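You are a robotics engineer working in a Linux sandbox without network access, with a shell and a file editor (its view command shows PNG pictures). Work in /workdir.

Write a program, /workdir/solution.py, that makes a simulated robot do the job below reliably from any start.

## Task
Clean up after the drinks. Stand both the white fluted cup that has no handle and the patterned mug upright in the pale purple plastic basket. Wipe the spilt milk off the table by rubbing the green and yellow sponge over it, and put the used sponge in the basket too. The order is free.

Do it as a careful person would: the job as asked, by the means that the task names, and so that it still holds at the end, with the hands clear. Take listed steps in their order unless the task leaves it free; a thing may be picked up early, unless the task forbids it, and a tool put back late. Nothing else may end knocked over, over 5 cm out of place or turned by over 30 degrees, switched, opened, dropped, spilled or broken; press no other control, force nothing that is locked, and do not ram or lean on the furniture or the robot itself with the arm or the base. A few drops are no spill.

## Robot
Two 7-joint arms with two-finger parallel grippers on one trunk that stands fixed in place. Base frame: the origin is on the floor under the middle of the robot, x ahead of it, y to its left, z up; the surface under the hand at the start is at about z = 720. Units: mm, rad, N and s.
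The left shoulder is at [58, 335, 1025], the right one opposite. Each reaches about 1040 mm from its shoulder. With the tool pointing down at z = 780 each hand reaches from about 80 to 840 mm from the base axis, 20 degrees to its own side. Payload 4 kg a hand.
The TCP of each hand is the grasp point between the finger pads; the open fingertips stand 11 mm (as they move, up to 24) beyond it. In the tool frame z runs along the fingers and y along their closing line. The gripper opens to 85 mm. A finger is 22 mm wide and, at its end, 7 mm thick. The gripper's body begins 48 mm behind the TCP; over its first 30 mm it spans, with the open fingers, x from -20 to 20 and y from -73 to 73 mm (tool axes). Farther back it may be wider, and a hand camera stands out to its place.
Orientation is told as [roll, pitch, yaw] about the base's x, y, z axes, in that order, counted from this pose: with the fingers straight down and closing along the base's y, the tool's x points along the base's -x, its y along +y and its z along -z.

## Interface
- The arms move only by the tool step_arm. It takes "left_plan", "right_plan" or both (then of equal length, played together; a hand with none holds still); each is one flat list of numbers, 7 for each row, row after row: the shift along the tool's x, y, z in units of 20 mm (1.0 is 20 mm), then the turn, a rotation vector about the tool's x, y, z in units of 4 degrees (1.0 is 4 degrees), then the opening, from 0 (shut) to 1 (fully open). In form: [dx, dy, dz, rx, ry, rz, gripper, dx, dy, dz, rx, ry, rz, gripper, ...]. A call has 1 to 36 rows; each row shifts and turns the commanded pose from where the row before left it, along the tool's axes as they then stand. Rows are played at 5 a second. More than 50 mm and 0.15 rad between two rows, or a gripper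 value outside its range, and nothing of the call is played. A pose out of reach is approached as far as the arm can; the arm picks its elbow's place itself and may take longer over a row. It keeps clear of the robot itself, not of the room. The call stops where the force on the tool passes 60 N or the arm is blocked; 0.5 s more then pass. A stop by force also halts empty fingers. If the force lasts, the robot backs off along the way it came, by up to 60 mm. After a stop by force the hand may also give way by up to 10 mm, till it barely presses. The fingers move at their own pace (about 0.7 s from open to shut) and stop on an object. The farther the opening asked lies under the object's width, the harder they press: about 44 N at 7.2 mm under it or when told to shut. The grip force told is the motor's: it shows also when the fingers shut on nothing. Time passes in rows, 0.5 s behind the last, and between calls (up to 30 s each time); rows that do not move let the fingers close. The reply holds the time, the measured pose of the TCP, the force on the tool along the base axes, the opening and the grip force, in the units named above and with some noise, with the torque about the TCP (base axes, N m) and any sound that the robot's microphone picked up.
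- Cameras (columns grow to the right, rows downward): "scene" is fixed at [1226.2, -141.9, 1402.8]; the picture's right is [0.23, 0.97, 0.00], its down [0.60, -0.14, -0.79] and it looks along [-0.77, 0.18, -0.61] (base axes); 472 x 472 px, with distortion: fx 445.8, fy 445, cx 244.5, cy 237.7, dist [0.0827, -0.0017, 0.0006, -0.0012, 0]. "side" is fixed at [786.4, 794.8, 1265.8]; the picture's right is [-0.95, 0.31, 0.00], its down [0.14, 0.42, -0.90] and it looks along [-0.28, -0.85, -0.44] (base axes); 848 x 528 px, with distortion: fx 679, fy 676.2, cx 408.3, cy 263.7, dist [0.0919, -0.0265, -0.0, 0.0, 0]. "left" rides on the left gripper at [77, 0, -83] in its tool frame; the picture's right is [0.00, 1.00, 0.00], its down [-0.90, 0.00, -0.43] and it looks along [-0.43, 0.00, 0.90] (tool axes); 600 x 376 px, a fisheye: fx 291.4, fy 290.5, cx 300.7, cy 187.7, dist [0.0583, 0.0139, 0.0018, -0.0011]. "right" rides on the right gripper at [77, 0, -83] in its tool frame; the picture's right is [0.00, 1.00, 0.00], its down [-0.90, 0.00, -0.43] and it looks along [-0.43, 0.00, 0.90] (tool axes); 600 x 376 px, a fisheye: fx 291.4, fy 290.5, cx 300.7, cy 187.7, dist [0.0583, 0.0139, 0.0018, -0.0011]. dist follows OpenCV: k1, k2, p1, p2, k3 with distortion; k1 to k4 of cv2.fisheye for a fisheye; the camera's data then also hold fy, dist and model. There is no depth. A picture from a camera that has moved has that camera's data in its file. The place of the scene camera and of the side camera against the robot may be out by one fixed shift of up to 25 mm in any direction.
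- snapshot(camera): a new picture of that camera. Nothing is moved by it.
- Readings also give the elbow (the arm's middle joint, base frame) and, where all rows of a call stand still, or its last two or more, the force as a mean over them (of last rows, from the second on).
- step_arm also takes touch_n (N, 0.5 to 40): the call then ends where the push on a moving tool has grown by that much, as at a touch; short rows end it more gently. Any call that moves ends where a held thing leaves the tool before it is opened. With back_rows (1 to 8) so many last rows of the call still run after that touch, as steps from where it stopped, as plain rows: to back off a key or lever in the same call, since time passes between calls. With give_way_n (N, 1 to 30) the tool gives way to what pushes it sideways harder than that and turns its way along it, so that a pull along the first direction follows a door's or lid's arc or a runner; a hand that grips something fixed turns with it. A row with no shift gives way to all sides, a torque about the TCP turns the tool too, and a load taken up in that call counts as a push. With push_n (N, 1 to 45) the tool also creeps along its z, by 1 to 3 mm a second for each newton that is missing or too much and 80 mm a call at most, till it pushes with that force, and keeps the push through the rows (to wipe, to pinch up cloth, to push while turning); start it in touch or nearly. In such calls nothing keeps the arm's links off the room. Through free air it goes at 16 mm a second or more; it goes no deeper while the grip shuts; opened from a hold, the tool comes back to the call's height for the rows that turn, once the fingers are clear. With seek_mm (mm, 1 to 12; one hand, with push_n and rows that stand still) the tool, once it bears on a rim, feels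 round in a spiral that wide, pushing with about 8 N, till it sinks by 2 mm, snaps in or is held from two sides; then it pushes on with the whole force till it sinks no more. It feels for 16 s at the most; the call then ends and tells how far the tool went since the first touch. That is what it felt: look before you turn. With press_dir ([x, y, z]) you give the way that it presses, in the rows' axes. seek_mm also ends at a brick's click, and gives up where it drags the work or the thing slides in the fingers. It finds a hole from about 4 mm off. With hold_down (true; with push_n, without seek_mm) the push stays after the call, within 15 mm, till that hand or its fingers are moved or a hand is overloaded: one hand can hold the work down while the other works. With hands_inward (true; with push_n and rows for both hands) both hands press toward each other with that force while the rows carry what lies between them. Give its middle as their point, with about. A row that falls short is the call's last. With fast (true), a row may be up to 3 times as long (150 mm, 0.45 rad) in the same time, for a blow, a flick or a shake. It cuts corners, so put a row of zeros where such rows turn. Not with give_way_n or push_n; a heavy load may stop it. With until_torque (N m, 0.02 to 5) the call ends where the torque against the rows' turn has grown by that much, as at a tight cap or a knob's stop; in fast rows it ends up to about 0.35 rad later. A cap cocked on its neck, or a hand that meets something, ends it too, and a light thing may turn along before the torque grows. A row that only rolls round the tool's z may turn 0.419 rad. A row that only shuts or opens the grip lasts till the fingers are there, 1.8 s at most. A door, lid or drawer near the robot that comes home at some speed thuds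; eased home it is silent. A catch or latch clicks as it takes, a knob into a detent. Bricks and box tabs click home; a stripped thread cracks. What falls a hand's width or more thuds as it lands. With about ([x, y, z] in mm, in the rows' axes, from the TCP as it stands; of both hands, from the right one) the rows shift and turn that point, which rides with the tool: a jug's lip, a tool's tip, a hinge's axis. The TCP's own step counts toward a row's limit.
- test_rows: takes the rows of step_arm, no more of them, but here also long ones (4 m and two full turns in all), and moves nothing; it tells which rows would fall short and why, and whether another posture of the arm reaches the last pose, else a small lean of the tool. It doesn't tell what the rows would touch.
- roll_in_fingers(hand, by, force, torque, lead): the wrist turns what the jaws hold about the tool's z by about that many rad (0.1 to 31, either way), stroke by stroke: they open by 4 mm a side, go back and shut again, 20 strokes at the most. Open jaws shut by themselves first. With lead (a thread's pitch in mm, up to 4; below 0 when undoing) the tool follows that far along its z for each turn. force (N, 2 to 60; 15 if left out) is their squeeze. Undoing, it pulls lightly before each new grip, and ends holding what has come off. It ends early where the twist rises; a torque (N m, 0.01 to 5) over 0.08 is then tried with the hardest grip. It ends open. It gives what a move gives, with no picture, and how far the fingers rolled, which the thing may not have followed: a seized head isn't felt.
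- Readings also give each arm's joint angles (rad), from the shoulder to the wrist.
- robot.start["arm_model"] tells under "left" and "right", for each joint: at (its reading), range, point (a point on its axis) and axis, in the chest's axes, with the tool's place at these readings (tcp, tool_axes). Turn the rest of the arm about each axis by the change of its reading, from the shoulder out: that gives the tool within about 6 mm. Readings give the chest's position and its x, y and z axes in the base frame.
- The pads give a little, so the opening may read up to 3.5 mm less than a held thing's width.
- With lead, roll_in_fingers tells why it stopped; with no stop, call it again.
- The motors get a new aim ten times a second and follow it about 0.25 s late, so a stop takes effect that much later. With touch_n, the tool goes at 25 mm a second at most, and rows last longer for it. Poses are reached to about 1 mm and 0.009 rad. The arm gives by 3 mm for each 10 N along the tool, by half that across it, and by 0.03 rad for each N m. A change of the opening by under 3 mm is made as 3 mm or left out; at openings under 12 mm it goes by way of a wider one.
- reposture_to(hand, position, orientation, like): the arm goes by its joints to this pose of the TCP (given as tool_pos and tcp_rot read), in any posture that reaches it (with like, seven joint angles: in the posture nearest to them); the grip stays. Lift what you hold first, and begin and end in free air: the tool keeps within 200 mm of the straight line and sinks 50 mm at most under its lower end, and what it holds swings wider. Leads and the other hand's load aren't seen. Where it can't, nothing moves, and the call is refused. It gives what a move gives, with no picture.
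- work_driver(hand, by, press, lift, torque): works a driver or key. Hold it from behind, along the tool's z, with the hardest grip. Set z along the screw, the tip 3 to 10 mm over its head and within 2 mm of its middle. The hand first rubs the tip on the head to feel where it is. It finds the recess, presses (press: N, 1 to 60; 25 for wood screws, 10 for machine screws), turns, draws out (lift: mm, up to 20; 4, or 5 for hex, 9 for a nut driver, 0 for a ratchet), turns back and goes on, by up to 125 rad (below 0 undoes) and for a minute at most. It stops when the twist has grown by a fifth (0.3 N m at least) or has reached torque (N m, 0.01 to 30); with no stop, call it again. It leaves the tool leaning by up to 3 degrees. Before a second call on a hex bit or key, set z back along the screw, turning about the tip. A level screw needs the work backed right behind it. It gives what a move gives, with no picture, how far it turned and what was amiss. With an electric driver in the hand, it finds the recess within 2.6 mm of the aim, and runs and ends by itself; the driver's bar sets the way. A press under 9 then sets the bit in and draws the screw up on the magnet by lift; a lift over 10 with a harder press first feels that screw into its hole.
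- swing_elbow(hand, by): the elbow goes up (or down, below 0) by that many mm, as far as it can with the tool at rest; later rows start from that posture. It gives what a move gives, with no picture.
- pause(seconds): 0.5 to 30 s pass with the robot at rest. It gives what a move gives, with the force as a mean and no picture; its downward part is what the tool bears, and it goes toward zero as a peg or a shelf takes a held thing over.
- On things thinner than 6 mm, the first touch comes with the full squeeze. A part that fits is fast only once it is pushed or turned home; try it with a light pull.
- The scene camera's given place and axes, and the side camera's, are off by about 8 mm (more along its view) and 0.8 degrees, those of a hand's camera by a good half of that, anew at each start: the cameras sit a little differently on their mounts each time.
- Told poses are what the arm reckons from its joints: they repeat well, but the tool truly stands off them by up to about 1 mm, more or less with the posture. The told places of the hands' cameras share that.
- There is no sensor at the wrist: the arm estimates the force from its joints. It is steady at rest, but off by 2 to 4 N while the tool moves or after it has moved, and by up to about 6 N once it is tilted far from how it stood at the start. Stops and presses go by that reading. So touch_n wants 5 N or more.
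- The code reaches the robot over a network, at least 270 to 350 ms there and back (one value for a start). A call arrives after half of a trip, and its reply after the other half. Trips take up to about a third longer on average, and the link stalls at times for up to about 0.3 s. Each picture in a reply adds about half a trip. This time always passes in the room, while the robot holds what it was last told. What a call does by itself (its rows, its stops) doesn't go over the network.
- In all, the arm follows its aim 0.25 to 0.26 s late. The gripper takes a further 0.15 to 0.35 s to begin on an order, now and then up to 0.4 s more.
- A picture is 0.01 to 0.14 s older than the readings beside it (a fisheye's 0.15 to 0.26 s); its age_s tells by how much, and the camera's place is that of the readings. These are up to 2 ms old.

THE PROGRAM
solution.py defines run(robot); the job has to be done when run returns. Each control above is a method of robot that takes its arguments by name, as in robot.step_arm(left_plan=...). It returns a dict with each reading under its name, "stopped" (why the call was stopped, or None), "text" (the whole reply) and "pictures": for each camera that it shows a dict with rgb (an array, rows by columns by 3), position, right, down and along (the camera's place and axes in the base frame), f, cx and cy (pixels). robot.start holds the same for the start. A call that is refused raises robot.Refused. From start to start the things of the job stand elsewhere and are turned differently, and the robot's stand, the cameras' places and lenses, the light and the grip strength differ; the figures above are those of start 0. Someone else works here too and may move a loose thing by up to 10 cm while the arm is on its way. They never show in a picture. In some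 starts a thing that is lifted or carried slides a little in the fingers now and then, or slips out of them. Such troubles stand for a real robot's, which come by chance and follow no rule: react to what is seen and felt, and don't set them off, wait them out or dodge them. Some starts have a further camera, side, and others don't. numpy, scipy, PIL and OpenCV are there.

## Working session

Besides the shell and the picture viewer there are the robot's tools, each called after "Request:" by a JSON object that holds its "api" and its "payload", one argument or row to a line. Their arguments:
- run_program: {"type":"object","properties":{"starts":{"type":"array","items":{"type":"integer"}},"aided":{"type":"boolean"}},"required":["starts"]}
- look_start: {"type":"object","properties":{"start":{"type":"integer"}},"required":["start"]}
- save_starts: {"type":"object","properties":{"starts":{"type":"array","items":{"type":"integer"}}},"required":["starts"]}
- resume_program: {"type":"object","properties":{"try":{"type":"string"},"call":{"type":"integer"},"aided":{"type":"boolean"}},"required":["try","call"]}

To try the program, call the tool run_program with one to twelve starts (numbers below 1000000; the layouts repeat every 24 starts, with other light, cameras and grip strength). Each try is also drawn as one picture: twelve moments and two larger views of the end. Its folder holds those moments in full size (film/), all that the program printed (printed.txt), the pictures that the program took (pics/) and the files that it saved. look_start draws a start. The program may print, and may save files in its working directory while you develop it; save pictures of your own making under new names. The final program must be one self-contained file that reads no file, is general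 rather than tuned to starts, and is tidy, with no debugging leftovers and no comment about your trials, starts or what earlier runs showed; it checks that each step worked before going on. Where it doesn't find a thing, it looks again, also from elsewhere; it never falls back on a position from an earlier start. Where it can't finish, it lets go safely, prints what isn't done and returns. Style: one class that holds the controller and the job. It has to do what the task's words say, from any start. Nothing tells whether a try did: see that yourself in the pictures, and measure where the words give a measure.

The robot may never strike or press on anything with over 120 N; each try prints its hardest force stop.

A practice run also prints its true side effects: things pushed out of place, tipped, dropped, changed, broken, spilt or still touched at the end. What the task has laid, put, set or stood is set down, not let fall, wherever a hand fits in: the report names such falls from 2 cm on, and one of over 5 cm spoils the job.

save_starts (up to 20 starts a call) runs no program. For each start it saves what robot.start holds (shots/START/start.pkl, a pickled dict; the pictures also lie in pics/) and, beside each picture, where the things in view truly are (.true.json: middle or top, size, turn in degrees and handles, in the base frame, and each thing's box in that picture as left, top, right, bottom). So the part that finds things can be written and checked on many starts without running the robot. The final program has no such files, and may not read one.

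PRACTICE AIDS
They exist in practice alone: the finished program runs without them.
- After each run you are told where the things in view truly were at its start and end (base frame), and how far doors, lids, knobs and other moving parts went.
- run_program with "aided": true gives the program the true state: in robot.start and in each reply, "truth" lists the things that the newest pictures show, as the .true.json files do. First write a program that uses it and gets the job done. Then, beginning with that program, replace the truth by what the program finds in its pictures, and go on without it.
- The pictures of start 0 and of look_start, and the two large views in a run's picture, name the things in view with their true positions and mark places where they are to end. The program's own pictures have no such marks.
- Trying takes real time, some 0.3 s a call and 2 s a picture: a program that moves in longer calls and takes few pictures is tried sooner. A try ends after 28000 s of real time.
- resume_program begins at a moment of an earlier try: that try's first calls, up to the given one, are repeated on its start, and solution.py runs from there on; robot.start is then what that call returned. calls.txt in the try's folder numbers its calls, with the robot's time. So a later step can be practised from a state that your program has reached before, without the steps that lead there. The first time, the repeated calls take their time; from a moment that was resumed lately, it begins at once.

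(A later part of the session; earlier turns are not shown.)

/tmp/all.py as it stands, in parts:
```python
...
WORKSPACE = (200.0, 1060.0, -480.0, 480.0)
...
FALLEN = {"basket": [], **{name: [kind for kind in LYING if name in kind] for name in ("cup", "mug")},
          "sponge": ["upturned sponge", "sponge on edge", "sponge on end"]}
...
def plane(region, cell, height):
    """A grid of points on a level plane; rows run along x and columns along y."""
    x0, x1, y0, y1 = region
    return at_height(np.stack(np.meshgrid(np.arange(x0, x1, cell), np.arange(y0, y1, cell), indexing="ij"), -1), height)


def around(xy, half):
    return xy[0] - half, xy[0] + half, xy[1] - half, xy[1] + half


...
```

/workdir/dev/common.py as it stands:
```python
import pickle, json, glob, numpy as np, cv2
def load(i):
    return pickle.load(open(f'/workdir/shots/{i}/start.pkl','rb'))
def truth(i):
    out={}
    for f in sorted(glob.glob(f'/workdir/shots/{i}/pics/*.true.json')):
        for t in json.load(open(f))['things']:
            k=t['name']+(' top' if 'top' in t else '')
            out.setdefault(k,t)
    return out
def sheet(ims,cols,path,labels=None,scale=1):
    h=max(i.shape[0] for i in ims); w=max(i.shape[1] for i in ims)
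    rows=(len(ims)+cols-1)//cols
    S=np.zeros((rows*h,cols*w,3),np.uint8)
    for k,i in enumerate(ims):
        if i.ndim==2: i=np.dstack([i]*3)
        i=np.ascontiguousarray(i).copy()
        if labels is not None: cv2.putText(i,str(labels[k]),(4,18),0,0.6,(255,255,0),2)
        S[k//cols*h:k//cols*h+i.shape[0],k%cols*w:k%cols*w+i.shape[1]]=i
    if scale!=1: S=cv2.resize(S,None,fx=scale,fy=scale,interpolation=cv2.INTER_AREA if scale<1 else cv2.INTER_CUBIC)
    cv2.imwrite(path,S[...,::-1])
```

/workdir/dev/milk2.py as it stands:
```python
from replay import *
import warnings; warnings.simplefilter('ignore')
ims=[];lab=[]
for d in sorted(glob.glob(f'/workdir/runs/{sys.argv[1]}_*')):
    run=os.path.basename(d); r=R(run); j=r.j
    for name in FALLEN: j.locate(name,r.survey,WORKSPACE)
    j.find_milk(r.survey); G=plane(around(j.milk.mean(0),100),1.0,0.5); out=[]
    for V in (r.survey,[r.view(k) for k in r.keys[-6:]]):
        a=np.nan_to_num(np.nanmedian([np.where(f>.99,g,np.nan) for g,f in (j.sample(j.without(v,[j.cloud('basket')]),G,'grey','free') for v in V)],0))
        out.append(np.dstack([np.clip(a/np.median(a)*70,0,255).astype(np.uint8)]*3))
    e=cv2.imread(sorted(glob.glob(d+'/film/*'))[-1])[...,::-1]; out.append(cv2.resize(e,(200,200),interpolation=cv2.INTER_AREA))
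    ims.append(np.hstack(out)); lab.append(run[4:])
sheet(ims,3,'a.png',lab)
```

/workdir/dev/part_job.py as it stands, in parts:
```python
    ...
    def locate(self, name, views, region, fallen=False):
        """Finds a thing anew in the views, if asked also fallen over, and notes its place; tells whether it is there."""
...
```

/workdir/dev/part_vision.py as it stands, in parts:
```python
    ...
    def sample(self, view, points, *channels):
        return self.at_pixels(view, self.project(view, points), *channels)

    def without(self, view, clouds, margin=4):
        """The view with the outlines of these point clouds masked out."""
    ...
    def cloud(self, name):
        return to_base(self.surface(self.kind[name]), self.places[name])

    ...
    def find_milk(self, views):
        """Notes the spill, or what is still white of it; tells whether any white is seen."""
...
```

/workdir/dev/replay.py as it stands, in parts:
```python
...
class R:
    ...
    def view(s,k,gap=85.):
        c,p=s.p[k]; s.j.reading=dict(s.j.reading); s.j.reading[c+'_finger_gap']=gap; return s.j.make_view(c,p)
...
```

Request:
{"api": "run_program", "payload": {
  "starts": [88,89,90,91,92,93,94,95,96,97,98,99]
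}}

```text
start 88: the program ran to its end; ended at 280 s after 105 calls; force stops 0; side effects: none; picture: runs/034_start88/film.png
truly, at the start (base frame, mm): white fluted cup middle [699.0, 254.0, 757.0], turned 11.0 degrees; plastic basket top [369.0, -71.0, 723.0], turned -12.0 degrees; patterned mug middle [835.0, 214.0, 763.0], turned 6.0 degrees; sponge middle [897.0, 73.0, 736.0]; plastic basket middle [369.0, -71.0, 771.0], turned -12.0 degrees; drinking glass middle [380.0, 400.0, 772.0], turned 90.0 degrees; tiny off-white bottle cap middle [615.0, 350.0, 764.0], turned 90.0 degrees; tiny off-white bottle middle [615.0, 350.0, 744.0], turned 90.0 degrees; zip bag middle [400.0, -30.0, 726.0], its own corners [[329.0, 62.0, 728.0], [299.0, -87.0, 726.0], [467.0, -121.0, 724.0], [496.0, 28.0, 725.0]], 100% lying open; large paper tissue middle [371.0, -47.0, 725.0], its own corners [[320.0, 6.0, 727.0], [305.0, -80.0, 726.0], [422.0, -100.0, 725.0], [436.0, -14.0, 724.0]], 100% lying open; small paper tissue middle [372.0, -3.0, 724.0], its own corners [[334.0, 36.0, 725.0], [325.0, -29.0, 724.0], [409.0, -41.0, 724.0], [419.0, 23.0, 724.0]], 100% lying open
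truly, at the end (base frame, mm): white fluted cup middle [405.0, -148.0, 760.0], turned 41.0 degrees; plastic basket top [369.0, -71.0, 723.0], turned -12.0 degrees; patterned mug middle [292.0, -140.0, 766.0], turned -134.0 degrees; sponge middle [361.0, -12.0, 743.0]; plastic basket middle [369.0, -71.0, 771.0], turned -12.0 degrees; small pink-lidded box lid middle [440.0, 570.0, 761.0], turned 62.0 degrees; small pink-lidded box middle [440.0, 570.0, 741.0], turned 62.0 degrees; drinking glass middle [380.0, 400.0, 772.0], turned 90.0 degrees; small blue stapler arm middle [445.0, 710.0, 741.0], turned to -0.0 degrees (shut 0.0, open 13.0); black mesh pen cup middle [335.0, 710.0, 769.0], turned 90.0 degrees; small blue stapler middle [445.0, 710.0, 730.0], turned 125.0 degrees; small purple bottle cap middle [705.0, 640.0, 786.0], turned 90.0 degrees; tiny off-white bottle cap middle [615.0, 350.0, 764.0], turned 90.0 degrees; small purple bottle middle [705.0, 640.0, 755.0], turned 90.0 degrees; steel kettle middle [630.0, 822.0, 831.0], turned 90.0 degrees; tiny off-white bottle middle [615.0, 350.0, 744.0], turned 90.0 degrees
truly, parts that move: steel stapler arm turns from 0 (shut) to 13 (open) degrees: -0 at the start, -0 to -0 on the way, -0 at the end; small blue stapler arm turns from 0 (shut) to 13 (open) degrees: -0 at the start, -0 to -0 on the way, -0 at the end
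Done.

start 89: the program ran to its end; ended at 293 s after 104 calls; force stops 0; side effects: none; picture: runs/034_start89/film.png
truly, at the start (base frame, mm): white fluted cup middle [643.0, -232.0, 757.0], turned -51.0 degrees; plastic basket top [696.0, 150.0, 723.0], turned 170.0 degrees; patterned mug middle [369.0, 218.0, 763.0], turned -26.0 degrees; sponge middle [378.0, -168.0, 736.0]; plastic basket middle [696.0, 150.0, 771.0], turned 170.0 degrees; zip bag middle [666.0, 109.0, 726.0], its own corners [[739.0, 19.0, 727.0], [766.0, 168.0, 726.0], [597.0, 198.0, 724.0], [572.0, 49.0, 725.0]], 100% lying open; large paper tissue middle [695.0, 127.0, 725.0], its own corners [[747.0, 75.0, 727.0], [760.0, 161.0, 726.0], [643.0, 178.0, 725.0], [630.0, 92.0, 724.0]], 100% lying open; steel stapler arm middle [522.0, -369.0, 728.0], turned to -0.0 degrees (shut 0.0, open 13.0); tiny off-white bottle cap middle [635.0, -350.0, 764.0], turned -90.0 degrees; steel stapler middle [536.0, -376.0, 729.0], turned -115.0 degrees; small paper tissue middle [695.0, 83.0, 724.0], its own corners [[734.0, 45.0, 725.0], [742.0, 110.0, 724.0], [656.0, 120.0, 724.0], [648.0, 55.0, 724.0]], 100% lying open; tiny off-white bottle middle [635.0, -350.0, 744.0], turned -90.0 degrees
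truly, at the end (base frame, mm): white fluted cup middle [758.0, 209.0, 760.0], turned 9.0 degrees; plastic basket top [696.0, 150.0, 723.0], turned 170.0 degrees; patterned mug middle [672.0, 237.0, 766.0], turned 35.0 degrees; sponge middle [658.0, 79.0, 742.0]; plastic basket middle [696.0, 150.0, 771.0], turned 170.0 degrees; small purple bottle cap middle [545.0, -640.0, 786.0], turned -90.0 degrees; kettle lid middle [621.0, -802.0, 923.0], turned to -0.0 degrees (shut 0.0, open 85.0); small purple bottle middle [545.0, -640.0, 755.0], turned -90.0 degrees; steel stapler arm middle [522.0, -369.0, 728.0], turned to -0.0 degrees (shut 0.0, open 13.0); steel stapler middle [536.0, -376.0, 729.0], turned -115.0 degrees; tiny off-white bottle cap middle [635.0, -350.0, 764.0], turned -90.0 degrees; steel kettle middle [620.0, -822.0, 831.0], turned -90.0 degrees; kettle switch middle [620.0, -898.0, 922.0], turned to -0.0 degrees (shut 0.0, open 12.0); tiny off-white bottle middle [635.0, -350.0, 744.0], turned -90.0 degrees; kettle base middle [620.0, -800.0, 733.0], turned -90.0 degrees; small pink-lidded box lid middle [810.0, -570.0, 761.0], turned -118.0 degrees
truly, parts that move: steel stapler arm turns from 0 (shut) to 13 (open) degrees: -0 at the start, -0 to -0 on the way, -0 at the end; kettle lid turns from 0 (shut) to 85 (open) degrees: -0 at the start, -0 to -0 on the way, -0 at the end; kettle switch turns from 0 (shut) to 12 (open) degrees: -0 at the start, -0 to -0 on the way, -0 at the end
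Done.

start 90: the program ran to its end; ended at 318 s after 117 calls; force stops 0; side effects: none; picture: runs/034_start90/film.png
truly, at the start (base frame, mm): white fluted cup middle [580.0, 234.0, 757.0], turned 39.0 degrees; plastic basket top [378.0, -50.0, 723.0], turned 4.0 degrees; patterned mug middle [940.0, -112.0, 763.0], turned 135.0 degrees; sponge middle [836.0, 339.0, 736.0]; plastic basket middle [378.0, -50.0, 771.0], turned 4.0 degrees; drinking glass middle [380.0, 400.0, 772.0], turned 90.0 degrees; tiny off-white bottle cap middle [615.0, 350.0, 764.0], turned 90.0 degrees; tiny off-white bottle middle [615.0, 350.0, 744.0], turned 90.0 degrees; small pink-lidded box lid middle [440.0, 570.0, 761.0], turned 62.0 degrees; large paper tissue middle [373.0, -26.0, 725.0], its own corners [[310.0, 11.0, 727.0], [319.0, -76.0, 726.0], [436.0, -63.0, 725.0], [427.0, 23.0, 724.0]], 100% lying open; zip bag middle [397.0, -2.0, 726.0], its own corners [[303.0, 67.0, 727.0], [315.0, -84.0, 726.0], [485.0, -71.0, 724.0], [473.0, 80.0, 725.0]], 100% lying open; steel stapler middle [714.0, 376.0, 729.0], turned 65.0 degrees; small pink-lidded box middle [440.0, 570.0, 741.0], turned 62.0 degrees; small paper tissue middle [362.0, 17.0, 724.0], its own corners [[315.0, 43.0, 725.0], [323.0, -21.0, 724.0], [409.0, -10.0, 724.0], [400.0, 55.0, 724.0]], 100% lying open; steel stapler arm middle [728.0, 370.0, 728.0], turned to -0.0 degrees (shut 0.0, open 13.0)
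truly, at the end (base frame, mm): white fluted cup middle [433.0, -118.0, 760.0], turned -11.0 degrees; plastic basket top [378.0, -50.0, 723.0], turned 4.0 degrees; patterned mug middle [321.0, -109.0, 766.0], turned 126.0 degrees; sponge middle [398.0, 8.0, 742.0]; plastic basket middle [378.0, -50.0, 771.0], turned 4.0 degrees; small pink-lidded box lid middle [440.0, 570.0, 761.0], turned 62.0 degrees; small pink-lidded box middle [440.0, 570.0, 741.0], turned 62.0 degrees; kettle lid middle [629.0, 802.0, 923.0], turned to -0.0 degrees (shut 0.0, open 85.0); drinking glass middle [380.0, 400.0, 772.0], turned 90.0 degrees; small blue stapler arm middle [445.0, 710.0, 741.0], turned to -0.0 degrees (shut 0.0, open 13.0); black mesh pen cup middle [335.0, 710.0, 769.0], turned 90.0 degrees; small blue stapler middle [445.0, 710.0, 730.0], turned 125.0 degrees; small purple bottle cap middle [705.0, 640.0, 786.0], turned 90.0 degrees; tiny off-white bottle cap middle [615.0, 350.0, 764.0], turned 90.0 degrees; small purple bottle middle [705.0, 640.0, 755.0], turned 90.0 degrees; steel kettle middle [630.0, 822.0, 831.0], turned 90.0 degrees
truly, parts that move: steel stapler arm turns from 0 (shut) to 13 (open) degrees: -0 at the start, -0 to -0 on the way, -0 at the end; table cutlery drawer slides from 0 (shut) to 280 (open) mm: 0 at the start, 0 to 0 on the way, 0 at the end; kettle lid turns from 0 (shut) to 85 (open) degrees: -0 at the start, -0 to -0 on the way, -0 at the end; small blue stapler arm turns from 0 (shut) to 13 (open) degrees: -0 at the start, -0 to -0 on the way, -0 at the end
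Done.

start 91: the program ran to its end; ended at 336 s after 116 calls; force stops 0; side effects: none; picture: runs/034_start91/film.png
truly, at the start (base frame, mm): white fluted cup middle [586.0, 266.0, 757.0], turned 14.0 degrees; plastic basket top [434.0, -155.0, 723.0], turned 82.0 degrees; patterned mug middle [948.0, -117.0, 763.0], turned -119.0 degrees; sponge middle [933.0, 39.0, 736.0]; plastic basket middle [434.0, -155.0, 771.0], turned 82.0 degrees; tiny off-white bottle cap middle [615.0, 350.0, 764.0], turned 90.0 degrees; large paper tissue middle [410.0, -155.0, 725.0], its own corners [[360.0, -208.0, 727.0], [446.0, -218.0, 726.0], [460.0, -101.0, 725.0], [374.0, -91.0, 724.0]], 100% lying open; small paper tissue middle [366.0, -156.0, 724.0], its own corners [[329.0, -196.0, 725.0], [394.0, -202.0, 724.0], [402.0, -116.0, 724.0], [337.0, -110.0, 724.0]], 100% lying open; zip bag middle [391.0, -126.0, 726.0], its own corners [[304.0, -202.0, 727.0], [454.0, -224.0, 726.0], [478.0, -55.0, 724.0], [328.0, -34.0, 725.0]], 100% lying open; drinking glass middle [380.0, 400.0, 772.0], turned 90.0 degrees; tiny off-white bottle middle [615.0, 350.0, 744.0], turned 90.0 degrees; steel stapler middle [714.0, 376.0, 729.0], turned 65.0 degrees; steel stapler arm middle [728.0, 370.0, 728.0], turned to -0.0 degrees (shut 0.0, open 13.0)
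truly, at the end (base frame, mm): white fluted cup middle [512.0, -113.0, 760.0], turned 24.0 degrees; plastic basket top [434.0, -155.0, 723.0], turned 82.0 degrees; patterned mug middle [483.0, -209.0, 766.0], turned 157.0 degrees; sponge middle [387.0, -125.0, 742.0]; plastic basket middle [434.0, -155.0, 771.0], turned 82.0 degrees; small pink-lidded box lid middle [440.0, 570.0, 761.0], turned 62.0 degrees; small pink-lidded box middle [440.0, 570.0, 741.0], turned 62.0 degrees; kettle lid middle [629.0, 802.0, 923.0], turned to -0.0 degrees (shut 0.0, open 85.0); drinking glass middle [380.0, 400.0, 772.0], turned 90.0 degrees; small blue stapler arm middle [445.0, 710.0, 741.0], turned to -0.0 degrees (shut 0.0, open 13.0); black mesh pen cup middle [335.0, 710.0, 769.0], turned 90.0 degrees; small blue stapler middle [445.0, 710.0, 730.0], turned 125.0 degrees; small purple bottle cap middle [705.0, 640.0, 786.0], turned 90.0 degrees; tiny off-white bottle cap middle [615.0, 350.0, 764.0], turned 90.0 degrees; small purple bottle middle [705.0, 640.0, 755.0], turned 90.0 degrees; steel kettle middle [630.0, 822.0, 831.0], turned 90.0 degrees
truly, parts that move: steel stapler arm turns from 0 (shut) to 13 (open) degrees: -0 at the start, -0 to -0 on the way, -0 at the end; table cutlery drawer slides from 0 (shut) to 280 (open) mm: 0 at the start, 0 to 0 on the way, 0 at the end; kettle lid turns from 0 (shut) to 85 (open) degrees: -0 at the start, -0 to -0 on the way, -0 at the end; small blue stapler arm turns from 0 (shut) to 13 (open) degrees: -0 at the start, -0 to -0 on the way, -0 at the end
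Done.

start 92: the program ran to its end; ended at 287 s after 100 calls; force stops 0; side effects: none; picture: runs/034_start92/film.png
truly, at the start (base frame, mm): white fluted cup middle [447.0, 324.0, 757.0], turned 73.0 degrees; plastic basket top [343.0, -77.0, 723.0], turned 10.0 degrees; patterned mug middle [842.0, -163.0, 763.0], turned -155.0 degrees; sponge middle [813.0, 256.0, 736.0]; plastic basket middle [343.0, -77.0, 771.0], turned 10.0 degrees; zip bag middle [356.0, -26.0, 726.0], its own corners [[256.0, 33.0, 727.0], [283.0, -116.0, 726.0], [452.0, -85.0, 724.0], [424.0, 64.0, 725.0]], 100% lying open; tiny off-white bottle cap middle [565.0, 400.0, 764.0], turned 90.0 degrees; large paper tissue middle [335.0, -53.0, 725.0], its own corners [[269.0, -23.0, 727.0], [286.0, -108.0, 726.0], [402.0, -83.0, 725.0], [384.0, 1.0, 724.0]], 100% lying open; small paper tissue middle [320.0, -11.0, 724.0], its own corners [[270.0, 10.0, 725.0], [285.0, -53.0, 724.0], [369.0, -33.0, 724.0], [354.0, 30.0, 724.0]], 100% lying open; drinking glass middle [330.0, 450.0, 772.0], turned 90.0 degrees; tiny off-white bottle middle [565.0, 400.0, 744.0], turned 90.0 degrees
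truly, at the end (base frame, mm): white fluted cup middle [304.0, -155.0, 760.0], turned 41.0 degrees; plastic basket top [343.0, -77.0, 723.0], turned 10.0 degrees; patterned mug middle [393.0, -138.0, 766.0], turned 152.0 degrees; sponge middle [333.0, -21.0, 743.0]; plastic basket middle [343.0, -77.0, 771.0], turned 10.0 degrees; small pink-lidded box lid middle [390.0, 620.0, 761.0], turned 62.0 degrees; small pink-lidded box middle [390.0, 620.0, 741.0], turned 62.0 degrees; drinking glass middle [330.0, 450.0, 772.0], turned 90.0 degrees; tiny off-white bottle cap middle [565.0, 400.0, 764.0], turned 90.0 degrees; kettle lid middle [579.0, 852.0, 923.0], turned to -0.0 degrees (shut 0.0, open 85.0); small purple bottle cap middle [655.0, 690.0, 786.0], turned 90.0 degrees; tiny off-white bottle middle [565.0, 400.0, 744.0], turned 90.0 degrees; small blue stapler arm middle [395.0, 760.0, 741.0], turned to -0.0 degrees (shut 0.0, open 13.0); small purple bottle middle [655.0, 690.0, 755.0], turned 90.0 degrees; small blue stapler middle [395.0, 760.0, 730.0], turned 125.0 degrees; black mesh pen cup middle [285.0, 760.0, 769.0], turned 90.0 degrees
truly, parts that move: steel stapler arm turns from 0 (shut) to 13 (open) degrees: -0 at the start, -0 to -0 on the way, -0 at the end; kettle lid turns from 0 (shut) to 85 (open) degrees: -0 at the start, -0 to -0 on the way, -0 at the end; small blue stapler arm turns from 0 (shut) to 13 (open) degrees: -0 at the start, -0 to -0 on the way, -0 at the end
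Done.

start 93: the program ran to its end; ended at 249 s after 98 calls; force stops 0; side effects: none; picture: runs/034_start93/film.png
truly, at the start (base frame, mm): white fluted cup middle [576.0, -50.0, 757.0], turned 17.0 degrees; plastic basket top [800.0, 202.0, 723.0], turned 77.0 degrees; patterned mug middle [369.0, 50.0, 763.0], turned -179.0 degrees; sponge middle [497.0, -207.0, 736.0]; plastic basket middle [800.0, 202.0, 771.0], turned 77.0 degrees
truly, at the end (base frame, mm): white fluted cup middle [880.0, 235.0, 760.0], turned 16.0 degrees; plastic basket top [800.0, 202.0, 723.0], turned 77.0 degrees; patterned mug middle [848.0, 140.0, 766.0], turned 111.0 degrees; sponge middle [747.0, 211.0, 743.0]; plastic basket middle [800.0, 202.0, 771.0], turned 77.0 degrees; small purple bottle cap middle [595.0, -590.0, 786.0], turned -90.0 degrees; kettle lid middle [671.0, -752.0, 923.0], turned to -0.0 degrees (shut 0.0, open 85.0); small purple bottle middle [595.0, -590.0, 755.0], turned -90.0 degrees; kettle switch middle [670.0, -848.0, 922.0], turned to -0.0 degrees (shut 0.0, open 12.0); steel kettle middle [670.0, -772.0, 831.0], turned -90.0 degrees; steel stapler arm middle [572.0, -320.0, 728.0], turned to -0.0 degrees (shut 0.0, open 13.0); steel stapler middle [585.0, -326.0, 729.0], turned -115.0 degrees; kettle base middle [670.0, -750.0, 733.0], turned -90.0 degrees; tiny off-white bottle cap middle [685.0, -300.0, 764.0], turned -90.0 degrees
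truly, parts that move: steel stapler arm turns from 0 (shut) to 13 (open) degrees: -0 at the start, -0 to -0 on the way, -0 at the end; kettle lid turns from 0 (shut) to 85 (open) degrees: -0 at the start, -0 to -0 on the way, -0 at the end; kettle switch turns from 0 (shut) to 12 (open) degrees: -0 at the start, -0 to -0 on the way, -0 at the end
Done.

start 94: the program ran to its end; ended at 272 s after 101 calls; force stops 0; side effects: none; picture: runs/034_start94/film.png
truly, at the start (base frame, mm): white fluted cup middle [636.0, 295.0, 757.0], turned 177.0 degrees; plastic basket top [451.0, -138.0, 723.0], turned -81.0 degrees; patterned mug middle [854.0, -75.0, 763.0], turned 164.0 degrees; sponge middle [887.0, 42.0, 736.0]; plastic basket middle [451.0, -138.0, 771.0], turned -81.0 degrees; tiny off-white bottle cap middle [615.0, 400.0, 764.0], turned 90.0 degrees; large paper tissue middle [473.0, -131.0, 725.0], its own corners [[505.0, -66.0, 727.0], [420.0, -81.0, 726.0], [442.0, -197.0, 725.0], [527.0, -181.0, 724.0]], 100% lying open; zip bag middle [500.0, -153.0, 726.0], its own corners [[561.0, -54.0, 727.0], [411.0, -78.0, 726.0], [438.0, -247.0, 724.0], [588.0, -222.0, 725.0]], 100% lying open; small paper tissue middle [515.0, -117.0, 724.0], its own corners [[538.0, -68.0, 725.0], [475.0, -82.0, 724.0], [492.0, -166.0, 724.0], [556.0, -152.0, 724.0]], 100% lying open; tiny off-white bottle middle [615.0, 400.0, 744.0], turned 90.0 degrees; drinking glass middle [380.0, 450.0, 772.0], turned 90.0 degrees; steel stapler middle [714.0, 426.0, 729.0], turned 65.0 degrees; steel stapler arm middle [728.0, 419.0, 728.0], turned to -0.0 degrees (shut 0.0, open 13.0)
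truly, at the end (base frame, mm): white fluted cup middle [390.0, -198.0, 760.0], turned 167.0 degrees; plastic basket top [451.0, -138.0, 723.0], turned -81.0 degrees; patterned mug middle [368.0, -103.0, 766.0], turned -106.0 degrees; sponge middle [507.0, -129.0, 743.0]; plastic basket middle [451.0, -138.0, 771.0], turned -81.0 degrees; small pink-lidded box lid middle [440.0, 620.0, 761.0], turned 62.0 degrees; small pink-lidded box middle [440.0, 620.0, 741.0], turned 62.0 degrees; drinking glass middle [380.0, 450.0, 772.0], turned 90.0 degrees; tiny off-white bottle cap middle [615.0, 400.0, 764.0], turned 90.0 degrees; small blue stapler arm middle [445.0, 760.0, 741.0], turned to -0.0 degrees (shut 0.0, open 13.0); black mesh pen cup middle [335.0, 760.0, 769.0], turned 90.0 degrees; small blue stapler middle [445.0, 760.0, 730.0], turned 125.0 degrees; tiny off-white bottle middle [615.0, 400.0, 744.0], turned 90.0 degrees; small purple bottle cap middle [705.0, 690.0, 786.0], turned 90.0 degrees; small purple bottle middle [705.0, 690.0, 755.0], turned 90.0 degrees; steel stapler middle [714.0, 426.0, 729.0], turned 65.0 degrees
truly, parts that move: steel stapler arm turns from 0 (shut) to 13 (open) degrees: -0 at the start, -0 to -0 on the way, -0 at the end; small blue stapler arm turns from 0 (shut) to 13 (open) degrees: -0 at the start, -0 to -0 on the way, -0 at the end
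Done.

start 95: the program ran to its end; ended at 305 s after 113 calls; force stops 0; side effects: none; picture: runs/034_start95/film.png
truly, at the start (base frame, mm): white fluted cup middle [666.0, -288.0, 757.0], turned 141.0 degrees; plastic basket top [779.0, 224.0, 723.0], turned -90.0 degrees; patterned mug middle [435.0, 306.0, 763.0], turned 172.0 degrees; sponge middle [311.0, -8.0, 736.0]; plastic basket middle [779.0, 224.0, 771.0], turned -90.0 degrees; tiny off-white bottle cap middle [585.0, -300.0, 764.0], turned -90.0 degrees; steel stapler arm middle [472.0, -319.0, 728.0], turned to -0.0 degrees (shut 0.0, open 13.0); steel stapler middle [485.0, -326.0, 729.0], turned -115.0 degrees; tiny off-white bottle middle [585.0, -300.0, 744.0], turned -90.0 degrees
truly, at the end (base frame, mm): white fluted cup middle [707.0, 172.0, 760.0], turned 87.0 degrees; plastic basket top [779.0, 224.0, 723.0], turned -90.0 degrees; patterned mug middle [695.0, 267.0, 766.0], turned -141.0 degrees; sponge middle [831.0, 203.0, 742.0]; plastic basket middle [779.0, 224.0, 771.0], turned -90.0 degrees; kettle lid middle [571.0, -752.0, 923.0], turned to -0.0 degrees (shut 0.0, open 85.0); small purple bottle cap middle [495.0, -590.0, 786.0], turned -90.0 degrees; small purple bottle middle [495.0, -590.0, 755.0], turned -90.0 degrees; kettle switch middle [570.0, -848.0, 922.0], turned to -0.0 degrees (shut 0.0, open 12.0); steel kettle middle [570.0, -772.0, 831.0], turned -90.0 degrees; kettle base middle [570.0, -750.0, 733.0], turned -90.0 degrees; steel stapler middle [485.0, -326.0, 729.0], turned -115.0 degrees; steel stapler arm middle [472.0, -319.0, 728.0], turned to -0.0 degrees (shut 0.0, open 13.0); tiny off-white bottle cap middle [585.0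, -300.0, 764.0], turned -90.0 degrees; small pink-lidded box lid middle [760.0, -520.0, 761.0], turned -118.0 degrees; tiny off-white bottle middle [585.0, -300.0, 744.0], turned -90.0 degrees
truly, parts that move: steel stapler arm turns from 0 (shut) to 13 (open) degrees: -0 at the start, -0 to -0 on the way, -0 at the end; kettle lid turns from 0 (shut) to 85 (open) degrees: -0 at the start, -0 to -0 on the way, -0 at the end; small blue stapler arm turns from 0 (shut) to 13 (open) degrees: -0 at the start, -0 to -0 on the way, -0 at the end; kettle switch turns from 0 (shut) to 12 (open) degrees: -0 at the start, -0 to -0 on the way, -0 at the end
Done.

start 96: the program ran to its end; ended at 260 s after 94 calls; force stops 0; side effects: none; picture: runs/034_start96/film.png
truly, at the start (base frame, mm): white fluted cup middle [665.0, 170.0, 757.0], turned 175.0 degrees; plastic basket top [328.0, -89.0, 723.0], turned 4.0 degrees; patterned mug middle [812.0, -173.0, 763.0], turned 169.0 degrees; sponge middle [595.0, 269.0, 736.0]; plastic basket middle [328.0, -89.0, 771.0], turned 4.0 degrees; zip bag middle [347.0, -40.0, 726.0], its own corners [[254.0, 29.0, 727.0], [264.0, -122.0, 726.0], [435.0, -110.0, 724.0], [423.0, 42.0, 725.0]], 100% lying open; large paper tissue middle [323.0, -65.0, 725.0], its own corners [[260.0, -27.0, 727.0], [269.0, -114.0, 726.0], [386.0, -102.0, 725.0], [377.0, -15.0, 724.0]], 100% lying open; small paper tissue middle [312.0, -22.0, 724.0], its own corners [[265.0, 5.0, 725.0], [274.0, -59.0, 724.0], [359.0, -49.0, 724.0], [351.0, 16.0, 724.0]], 100% lying open; tiny off-white bottle cap middle [565.0, 400.0, 764.0], turned 90.0 degrees; drinking glass middle [330.0, 450.0, 772.0], turned 90.0 degrees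; tiny off-white bottle middle [565.0, 400.0, 744.0], turned 90.0 degrees
truly, at the end (base frame, mm): white fluted cup middle [386.0, -157.0, 760.0], turned 174.0 degrees; plastic basket top [328.0, -89.0, 723.0], turned 4.0 degrees; patterned mug middle [293.0, -176.0, 766.0], turned -61.0 degrees; sponge middle [342.0, -34.0, 742.0]; plastic basket middle [328.0, -89.0, 771.0], turned 4.0 degrees; small pink-lidded box lid middle [390.0, 620.0, 761.0], turned 62.0 degrees; small pink-lidded box middle [390.0, 620.0, 741.0], turned 62.0 degrees; drinking glass middle [330.0, 450.0, 772.0], turned 90.0 degrees; tiny off-white bottle cap middle [565.0, 400.0, 764.0], turned 90.0 degrees; small purple bottle cap middle [655.0, 690.0, 786.0], turned 90.0 degrees; tiny off-white bottle middle [565.0, 400.0, 744.0], turned 90.0 degrees; small blue stapler arm middle [395.0, 760.0, 741.0], turned to -0.0 degrees (shut 0.0, open 13.0); small purple bottle middle [655.0, 690.0, 755.0], turned 90.0 degrees; small blue stapler middle [395.0, 760.0, 730.0], turned 125.0 degrees; black mesh pen cup middle [285.0, 760.0, 769.0], turned 90.0 degrees; steel stapler middle [664.0, 426.0, 729.0], turned 65.0 degrees
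truly, parts that move: steel stapler arm turns from 0 (shut) to 13 (open) degrees: -0 at the start, -0 to -0 on the way, -0 at the end; small blue stapler arm turns from 0 (shut) to 13 (open) degrees: -0 at the start, -0 to -0 on the way, -0 at the end
Done.

start 97: the program ran to its end; ended at 268 s after 92 calls; force stops 0; side effects: none; picture: runs/034_start97/film.png
truly, at the start (base frame, mm): white fluted cup middle [623.0, 251.0, 757.0], turned -127.0 degrees; plastic basket top [436.0, -138.0, 723.0], turned 0.0 degrees; patterned mug middle [873.0, -20.0, 763.0], turned 150.0 degrees; sponge middle [888.0, 197.0, 736.0]; plastic basket middle [436.0, -138.0, 771.0], turned 0.0 degrees; large paper tissue middle [433.0, -114.0, 725.0], its own corners [[373.0, -72.0, 727.0], [375.0, -159.0, 726.0], [493.0, -155.0, 725.0], [490.0, -68.0, 724.0]], 100% lying open; zip bag middle [458.0, -91.0, 726.0], its own corners [[370.0, -15.0, 727.0], [371.0, -167.0, 726.0], [542.0, -166.0, 724.0], [540.0, -14.0, 725.0]], 100% lying open; small paper tissue middle [424.0, -70.0, 724.0], its own corners [[379.0, -40.0, 725.0], [384.0, -105.0, 724.0], [469.0, -100.0, 724.0], [465.0, -35.0, 724.0]], 100% lying open; drinking glass middle [380.0, 400.0, 772.0], turned 90.0 degrees
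truly, at the end (base frame, mm): white fluted cup middle [487.0, -208.0, 760.0], turned -67.0 degrees; plastic basket top [436.0, -138.0, 723.0], turned 0.0 degrees; patterned mug middle [395.0, -210.0, 766.0], turned 39.0 degrees; sponge middle [456.0, -60.0, 742.0]; plastic basket middle [436.0, -138.0, 771.0], turned 0.0 degrees; small pink-lidded box lid middle [440.0, 570.0, 761.0], turned 62.0 degrees; small pink-lidded box middle [440.0, 570.0, 741.0], turned 62.0 degrees; drinking glass middle [380.0, 400.0, 772.0], turned 90.0 degrees; small blue stapler arm middle [445.0, 710.0, 741.0], turned to -0.0 degrees (shut 0.0, open 13.0); black mesh pen cup middle [335.0, 710.0, 769.0], turned 90.0 degrees; small blue stapler middle [445.0, 710.0, 730.0], turned 125.0 degrees; small purple bottle cap middle [705.0, 640.0, 786.0], turned 90.0 degrees; tiny off-white bottle cap middle [615.0, 350.0, 764.0], turned 90.0 degrees; small purple bottle middle [705.0, 640.0, 755.0], turned 90.0 degrees; steel kettle middle [630.0, 822.0, 831.0], turned 90.0 degrees; tiny off-white bottle middle [615.0, 350.0, 744.0], turned 90.0 degrees
truly, parts that move: steel stapler arm turns from 0 (shut) to 13 (open) degrees: -0 at the start, -0 to -0 on the way, -0 at the end; table cutlery drawer slides from 0 (shut) to 280 (open) mm: 0 at the start, 0 to 0 on the way, 0 at the end; small blue stapler arm turns from 0 (shut) to 13 (open) degrees: -0 at the start, -0 to -0 on the way, -0 at the end
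Done.

start 98: the program ran to its end; ended at 266 s after 96 calls; force stops 0; side effects: none; picture: runs/034_start98/film.png
truly, at the start (base frame, mm): white fluted cup middle [451.0, 316.0, 757.0], turned -83.0 degrees; plastic basket top [493.0, -115.0, 723.0], turned -179.0 degrees; patterned mug middle [707.0, -161.0, 763.0], turned 32.0 degrees; sponge middle [860.0, 208.0, 736.0]; plastic basket middle [493.0, -115.0, 771.0], turned -179.0 degrees; zip bag middle [472.0, -162.0, 726.0], its own corners [[562.0, -236.0, 728.0], [558.0, -84.0, 726.0], [387.0, -88.0, 724.0], [391.0, -240.0, 725.0]], 100% lying open; large paper tissue middle [497.0, -139.0, 725.0], its own corners [[558.0, -179.0, 727.0], [553.0, -92.0, 726.0], [435.0, -99.0, 725.0], [440.0, -185.0, 724.0]], 100% lying open; small paper tissue middle [506.0, -182.0, 724.0], its own corners [[551.0, -211.0, 725.0], [546.0, -146.0, 724.0], [460.0, -153.0, 724.0], [465.0, -218.0, 724.0]], 100% lying open; tiny off-white bottle cap middle [565.0, 400.0, 764.0], turned 90.0 degrees; tiny off-white bottle middle [565.0, 400.0, 744.0], turned 90.0 degrees
truly, at the end (base frame, mm): white fluted cup middle [441.0, -48.0, 760.0], turned -83.0 degrees; plastic basket top [493.0, -115.0, 723.0], turned -179.0 degrees; patterned mug middle [525.0, -33.0, 766.0], turned 150.0 degrees; sponge middle [496.0, -167.0, 743.0]; plastic basket middle [493.0, -115.0, 771.0], turned -179.0 degrees; small pink-lidded box lid middle [390.0, 620.0, 761.0], turned 62.0 degrees; small pink-lidded box middle [390.0, 620.0, 741.0], turned 62.0 degrees; drinking glass middle [330.0, 450.0, 772.0], turned 90.0 degrees; tiny off-white bottle cap middle [565.0, 400.0, 764.0], turned 90.0 degrees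; kettle lid middle [579.0, 852.0, 923.0], turned to -0.0 degrees (shut 0.0, open 85.0); small purple bottle cap middle [655.0, 690.0, 786.0], turned 90.0 degrees; tiny off-white bottle middle [565.0, 400.0, 744.0], turned 90.0 degrees; small blue stapler arm middle [395.0, 760.0, 741.0], turned to -0.0 degrees (shut 0.0, open 13.0); small purple bottle middle [655.0, 690.0, 755.0], turned 90.0 degrees; small blue stapler middle [395.0, 760.0, 730.0], turned 125.0 degrees; black mesh pen cup middle [285.0, 760.0, 769.0], turned 90.0 degrees
truly, parts that move: steel stapler arm turns from 0 (shut) to 13 (open) degrees: -0 at the start, -0 to -0 on the way, -0 at the end; small blue stapler arm turns from 0 (shut) to 13 (open) degrees: -0 at the start, -0 to -0 on the way, -0 at the end; kettle lid turns from 0 (shut) to 85 (open) degrees: -0 at the start, -0 to -0 on the way, -0 at the end
Done.

start 99: the program ran to its end; ended at 433 s after 173 calls; force stops 0; side effects: none; picture: runs/034_start99/film.png
truly, at the start (base frame, mm): white fluted cup middle [467.0, 215.0, 757.0], turned -53.0 degrees; plastic basket top [422.0, -175.0, 723.0], turned 90.0 degrees; patterned mug middle [714.0, 4.0, 763.0], turned -89.0 degrees; sponge middle [901.0, -55.0, 736.0]; plastic basket middle [421.0, -174.0, 771.0], turned 90.0 degrees; large paper tissue middle [398.0, -178.0, 725.0], its own corners [[357.0, -238.0, 727.0], [443.0, -235.0, 726.0], [439.0, -117.0, 725.0], [353.0, -120.0, 724.0]], 100% lying open; small paper tissue middle [354.0, -186.0, 724.0], its own corners [[324.0, -230.0, 725.0], [389.0, -227.0, 724.0], [385.0, -141.0, 724.0], [320.0, -144.0, 724.0]], 100% lying open; zip bag middle [375.0, -152.0, 726.0], its own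 corners [[300.0, -241.0, 727.0], [451.0, -240.0, 726.0], [451.0, -69.0, 724.0], [299.0, -70.0, 725.0]], 100% lying open; tiny off-white bottle cap middle [615.0, 350.0, 764.0], turned 90.0 degrees; drinking glass middle [380.0, 400.0, 772.0], turned 90.0 degrees
truly, at the end (base frame, mm): white fluted cup middle [491.0, -124.0, 760.0], turned -46.0 degrees; plastic basket top [422.0, -175.0, 723.0], turned 90.0 degrees; patterned mug middle [501.0, -213.0, 766.0], turned 44.0 degrees; sponge middle [365.0, -173.0, 743.0]; plastic basket middle [422.0, -175.0, 771.0], turned 90.0 degrees; small pink-lidded box lid middle [440.0, 570.0, 761.0], turned 62.0 degrees; small pink-lidded box middle [440.0, 570.0, 741.0], turned 62.0 degrees; kettle lid middle [629.0, 802.0, 923.0], turned to -0.0 degrees (shut 0.0, open 85.0); drinking glass middle [380.0, 400.0, 772.0], turned 90.0 degrees; small blue stapler arm middle [445.0, 710.0, 741.0], turned to -0.0 degrees (shut 0.0, open 13.0); black mesh pen cup middle [335.0, 710.0, 769.0], turned 90.0 degrees; small blue stapler middle [445.0, 710.0, 730.0], turned 125.0 degrees; small purple bottle cap middle [705.0, 640.0, 786.0], turned 90.0 degrees; tiny off-white bottle cap middle [615.0, 350.0, 764.0], turned 90.0 degrees; small purple bottle middle [705.0, 640.0, 755.0], turned 90.0 degrees; steel kettle middle [630.0, 822.0, 831.0], turned 90.0 degrees
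truly, parts that move: steel stapler arm turns from 0 (shut) to 13 (open) degrees: -0 at the start, -0 to -0 on the way, -0 at the end; table cutlery drawer slides from 0 (shut) to 280 (open) mm: 0 at the start, 0 to 0 on the way, 0 at the end; kettle lid turns from 0 (shut) to 85 (open) degrees: -0 at the start, -0 to -0 on the way, -0 at the end; small blue stapler arm turns from 0 (shut) to 13 (open) degrees: -0 at the start, -0 to -0 on the way, -0 at the end
Trouble: stopped in row 5 (right hand): the held thing left the tool; the commanded pose is now the measured one
Trouble: stopped in row 6 (right hand): the held thing left the tool; the commanded pose is now the measured one
Done.
```

```bash
cd /workdir; md5sum solution.py dev/final_v3.py; wc -l solution.py; ls runs | tail -15; cd dev; python milk2.py 034; ls -la a.png
```

```text
2d76106441cb48785696b155d2428709  solution.py
2d76106441cb48785696b155d2428709  dev/final_v3.py
1286 solution.py
033_start85
033_start86
033_start87
034_start88
034_start89
034_start90
034_start91
034_start92
034_start93
034_start94
034_start95
034_start96
034_start97
034_start98
034_start99
-rw-r--r-- 1 agent agent 1418423 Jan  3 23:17 a.png
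```

View /workdir/dev/a.png

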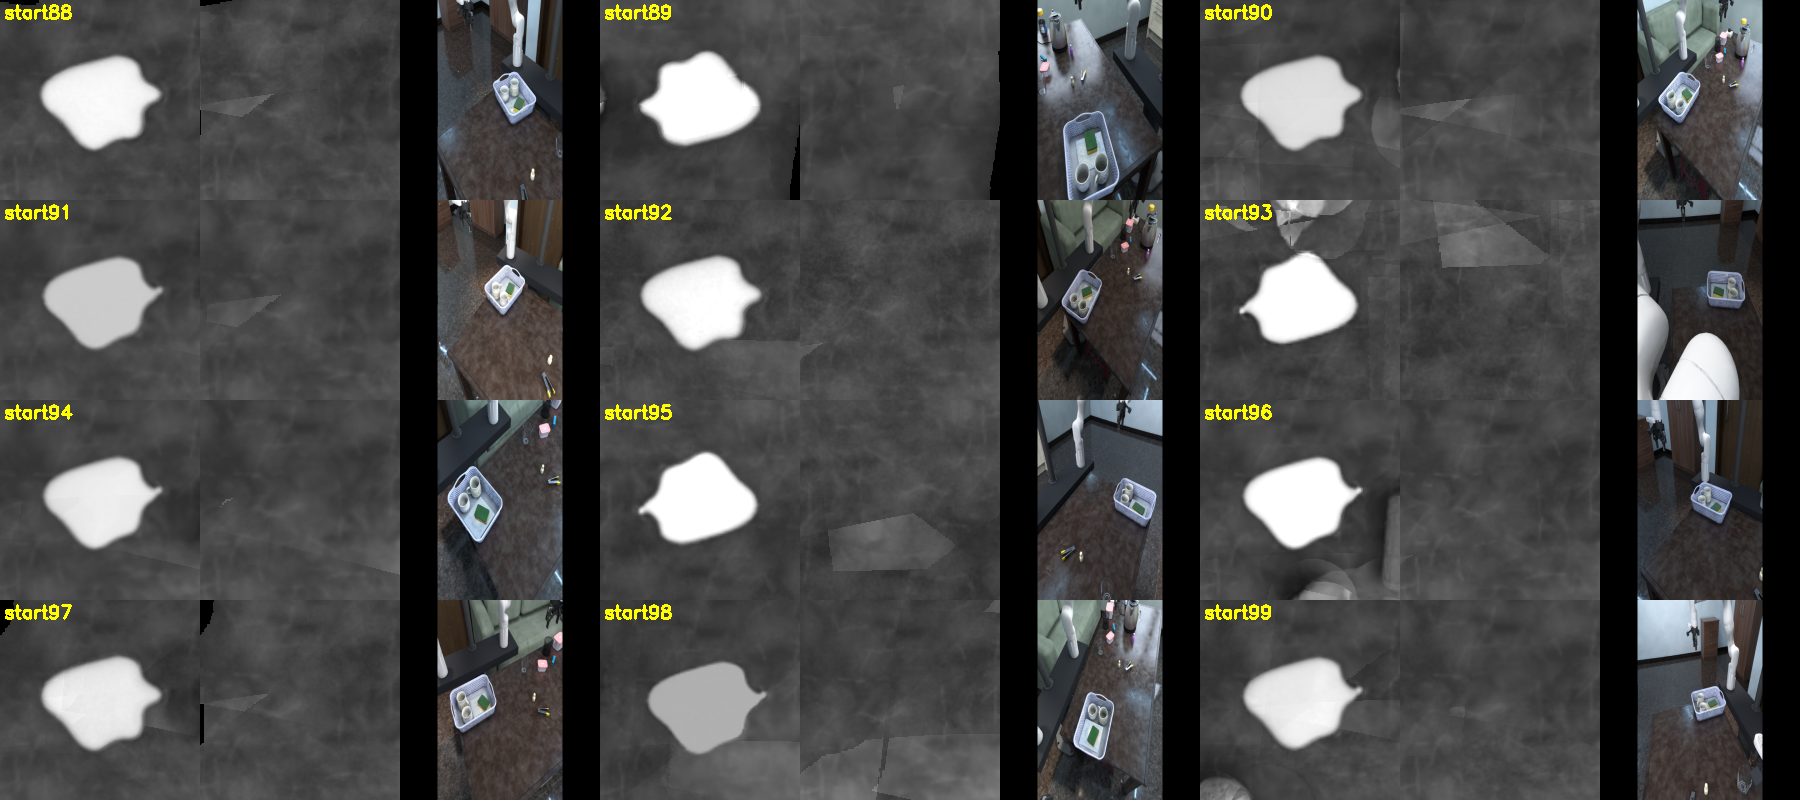

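View /workdir/runs/034_start99/film.png

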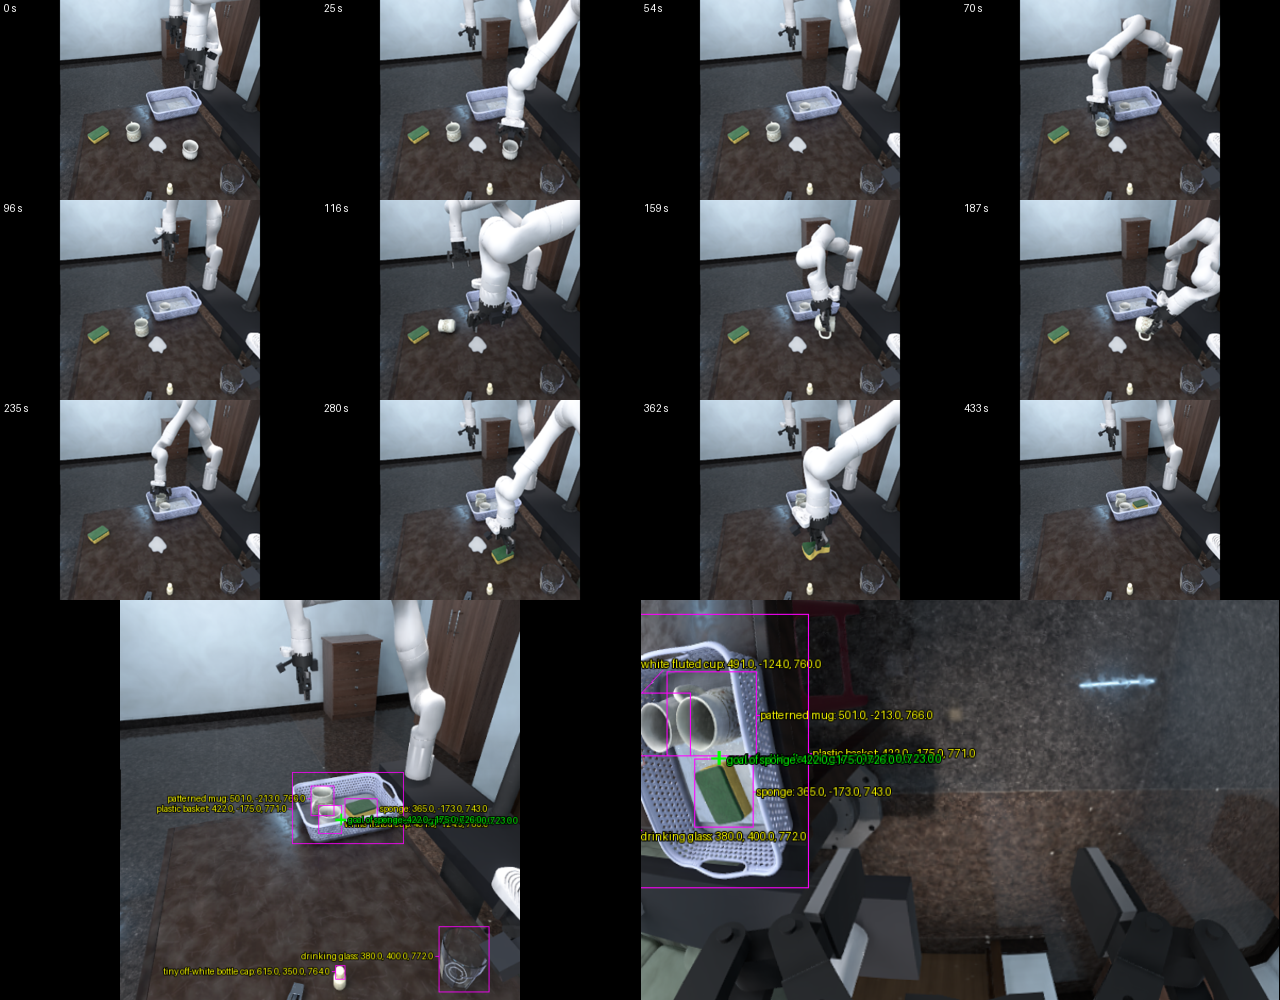

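```bash
cd /workdir; cat dev/milk2.py; ls runs/034_start99; cat runs/034_start99/printed.txt
```

```text
from replay import *
import warnings; warnings.simplefilter('ignore')
ims=[];lab=[]
for d in sorted(glob.glob(f'/workdir/runs/{sys.argv[1]}_*')):
    run=os.path.basename(d); r=R(run); j=r.j
    for name in FALLEN: j.locate(name,r.survey,WORKSPACE)
    j.find_milk(r.survey); G=plane(around(j.milk.mean(0),100),1.0,0.5); out=[]
    for V in (r.survey,[r.view(k) for k in r.keys[-6:]]):
        a=np.nan_to_num(np.nanmedian([np.where(f>.99,g,np.nan) for g,f in (j.sample(j.without(v,[j.cloud('basket')]),G,'grey','free') for v in V)],0))
        out.append(np.dstack([np.clip(a/np.median(a)*70,0,255).astype(np.uint8)]*3))
    e=cv2.imread(sorted(glob.glob(d+'/film/*'))[-1])[...,::-1]; out.append(cv2.resize(e,(200,200),interpolation=cv2.INTER_AREA))
    ims.append(np.hstack(out)); lab.append(run[4:])
sheet(ims,3,'a.png',lab)
calls.txt
film
film.png
pics
printed.txt
solution.py
Trouble: stopped in row 5 (right hand): the held thing left the tool; the commanded pose is now the measured one
Trouble: stopped in row 6 (right hand): the held thing left the tool; the commanded pose is now the measured one
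Done.
```

```bash
cd /workdir/dev; cat > milk3.py <<'EOF'
from replay import *
import warnings; warnings.simplefilter('ignore')
ims=[];lab=[]
for s in sys.argv[2:]:
    run=f'{sys.argv[1]}_start{s}'; r=R(run); j=r.j
    for name in FALLEN: j.locate(name,r.survey,WORKSPACE)
    j.find_milk(r.survey); G=plane(around(j.milk.mean(0),100),1.0,0.5); out=[]
    for k in r.keys[-6:]:
        v=r.view(k); g,f=j.sample(j.without(v,[j.cloud('basket')]),G,'grey','free')
        ok=f>.99
        a=np.where(ok,g,0); m=np.median(g[ok]) if ok.any() else 1
        out.append(np.dstack([np.clip(a/m*70,0,255).astype(np.uint8)]*3))
    ims.append(np.hstack(out)); lab.append(run[4:])
sheet(ims,1,'a.png',lab)
EOF
python milk3.py 034 88 89 91 93 95 98
```

```text
(no output)
```

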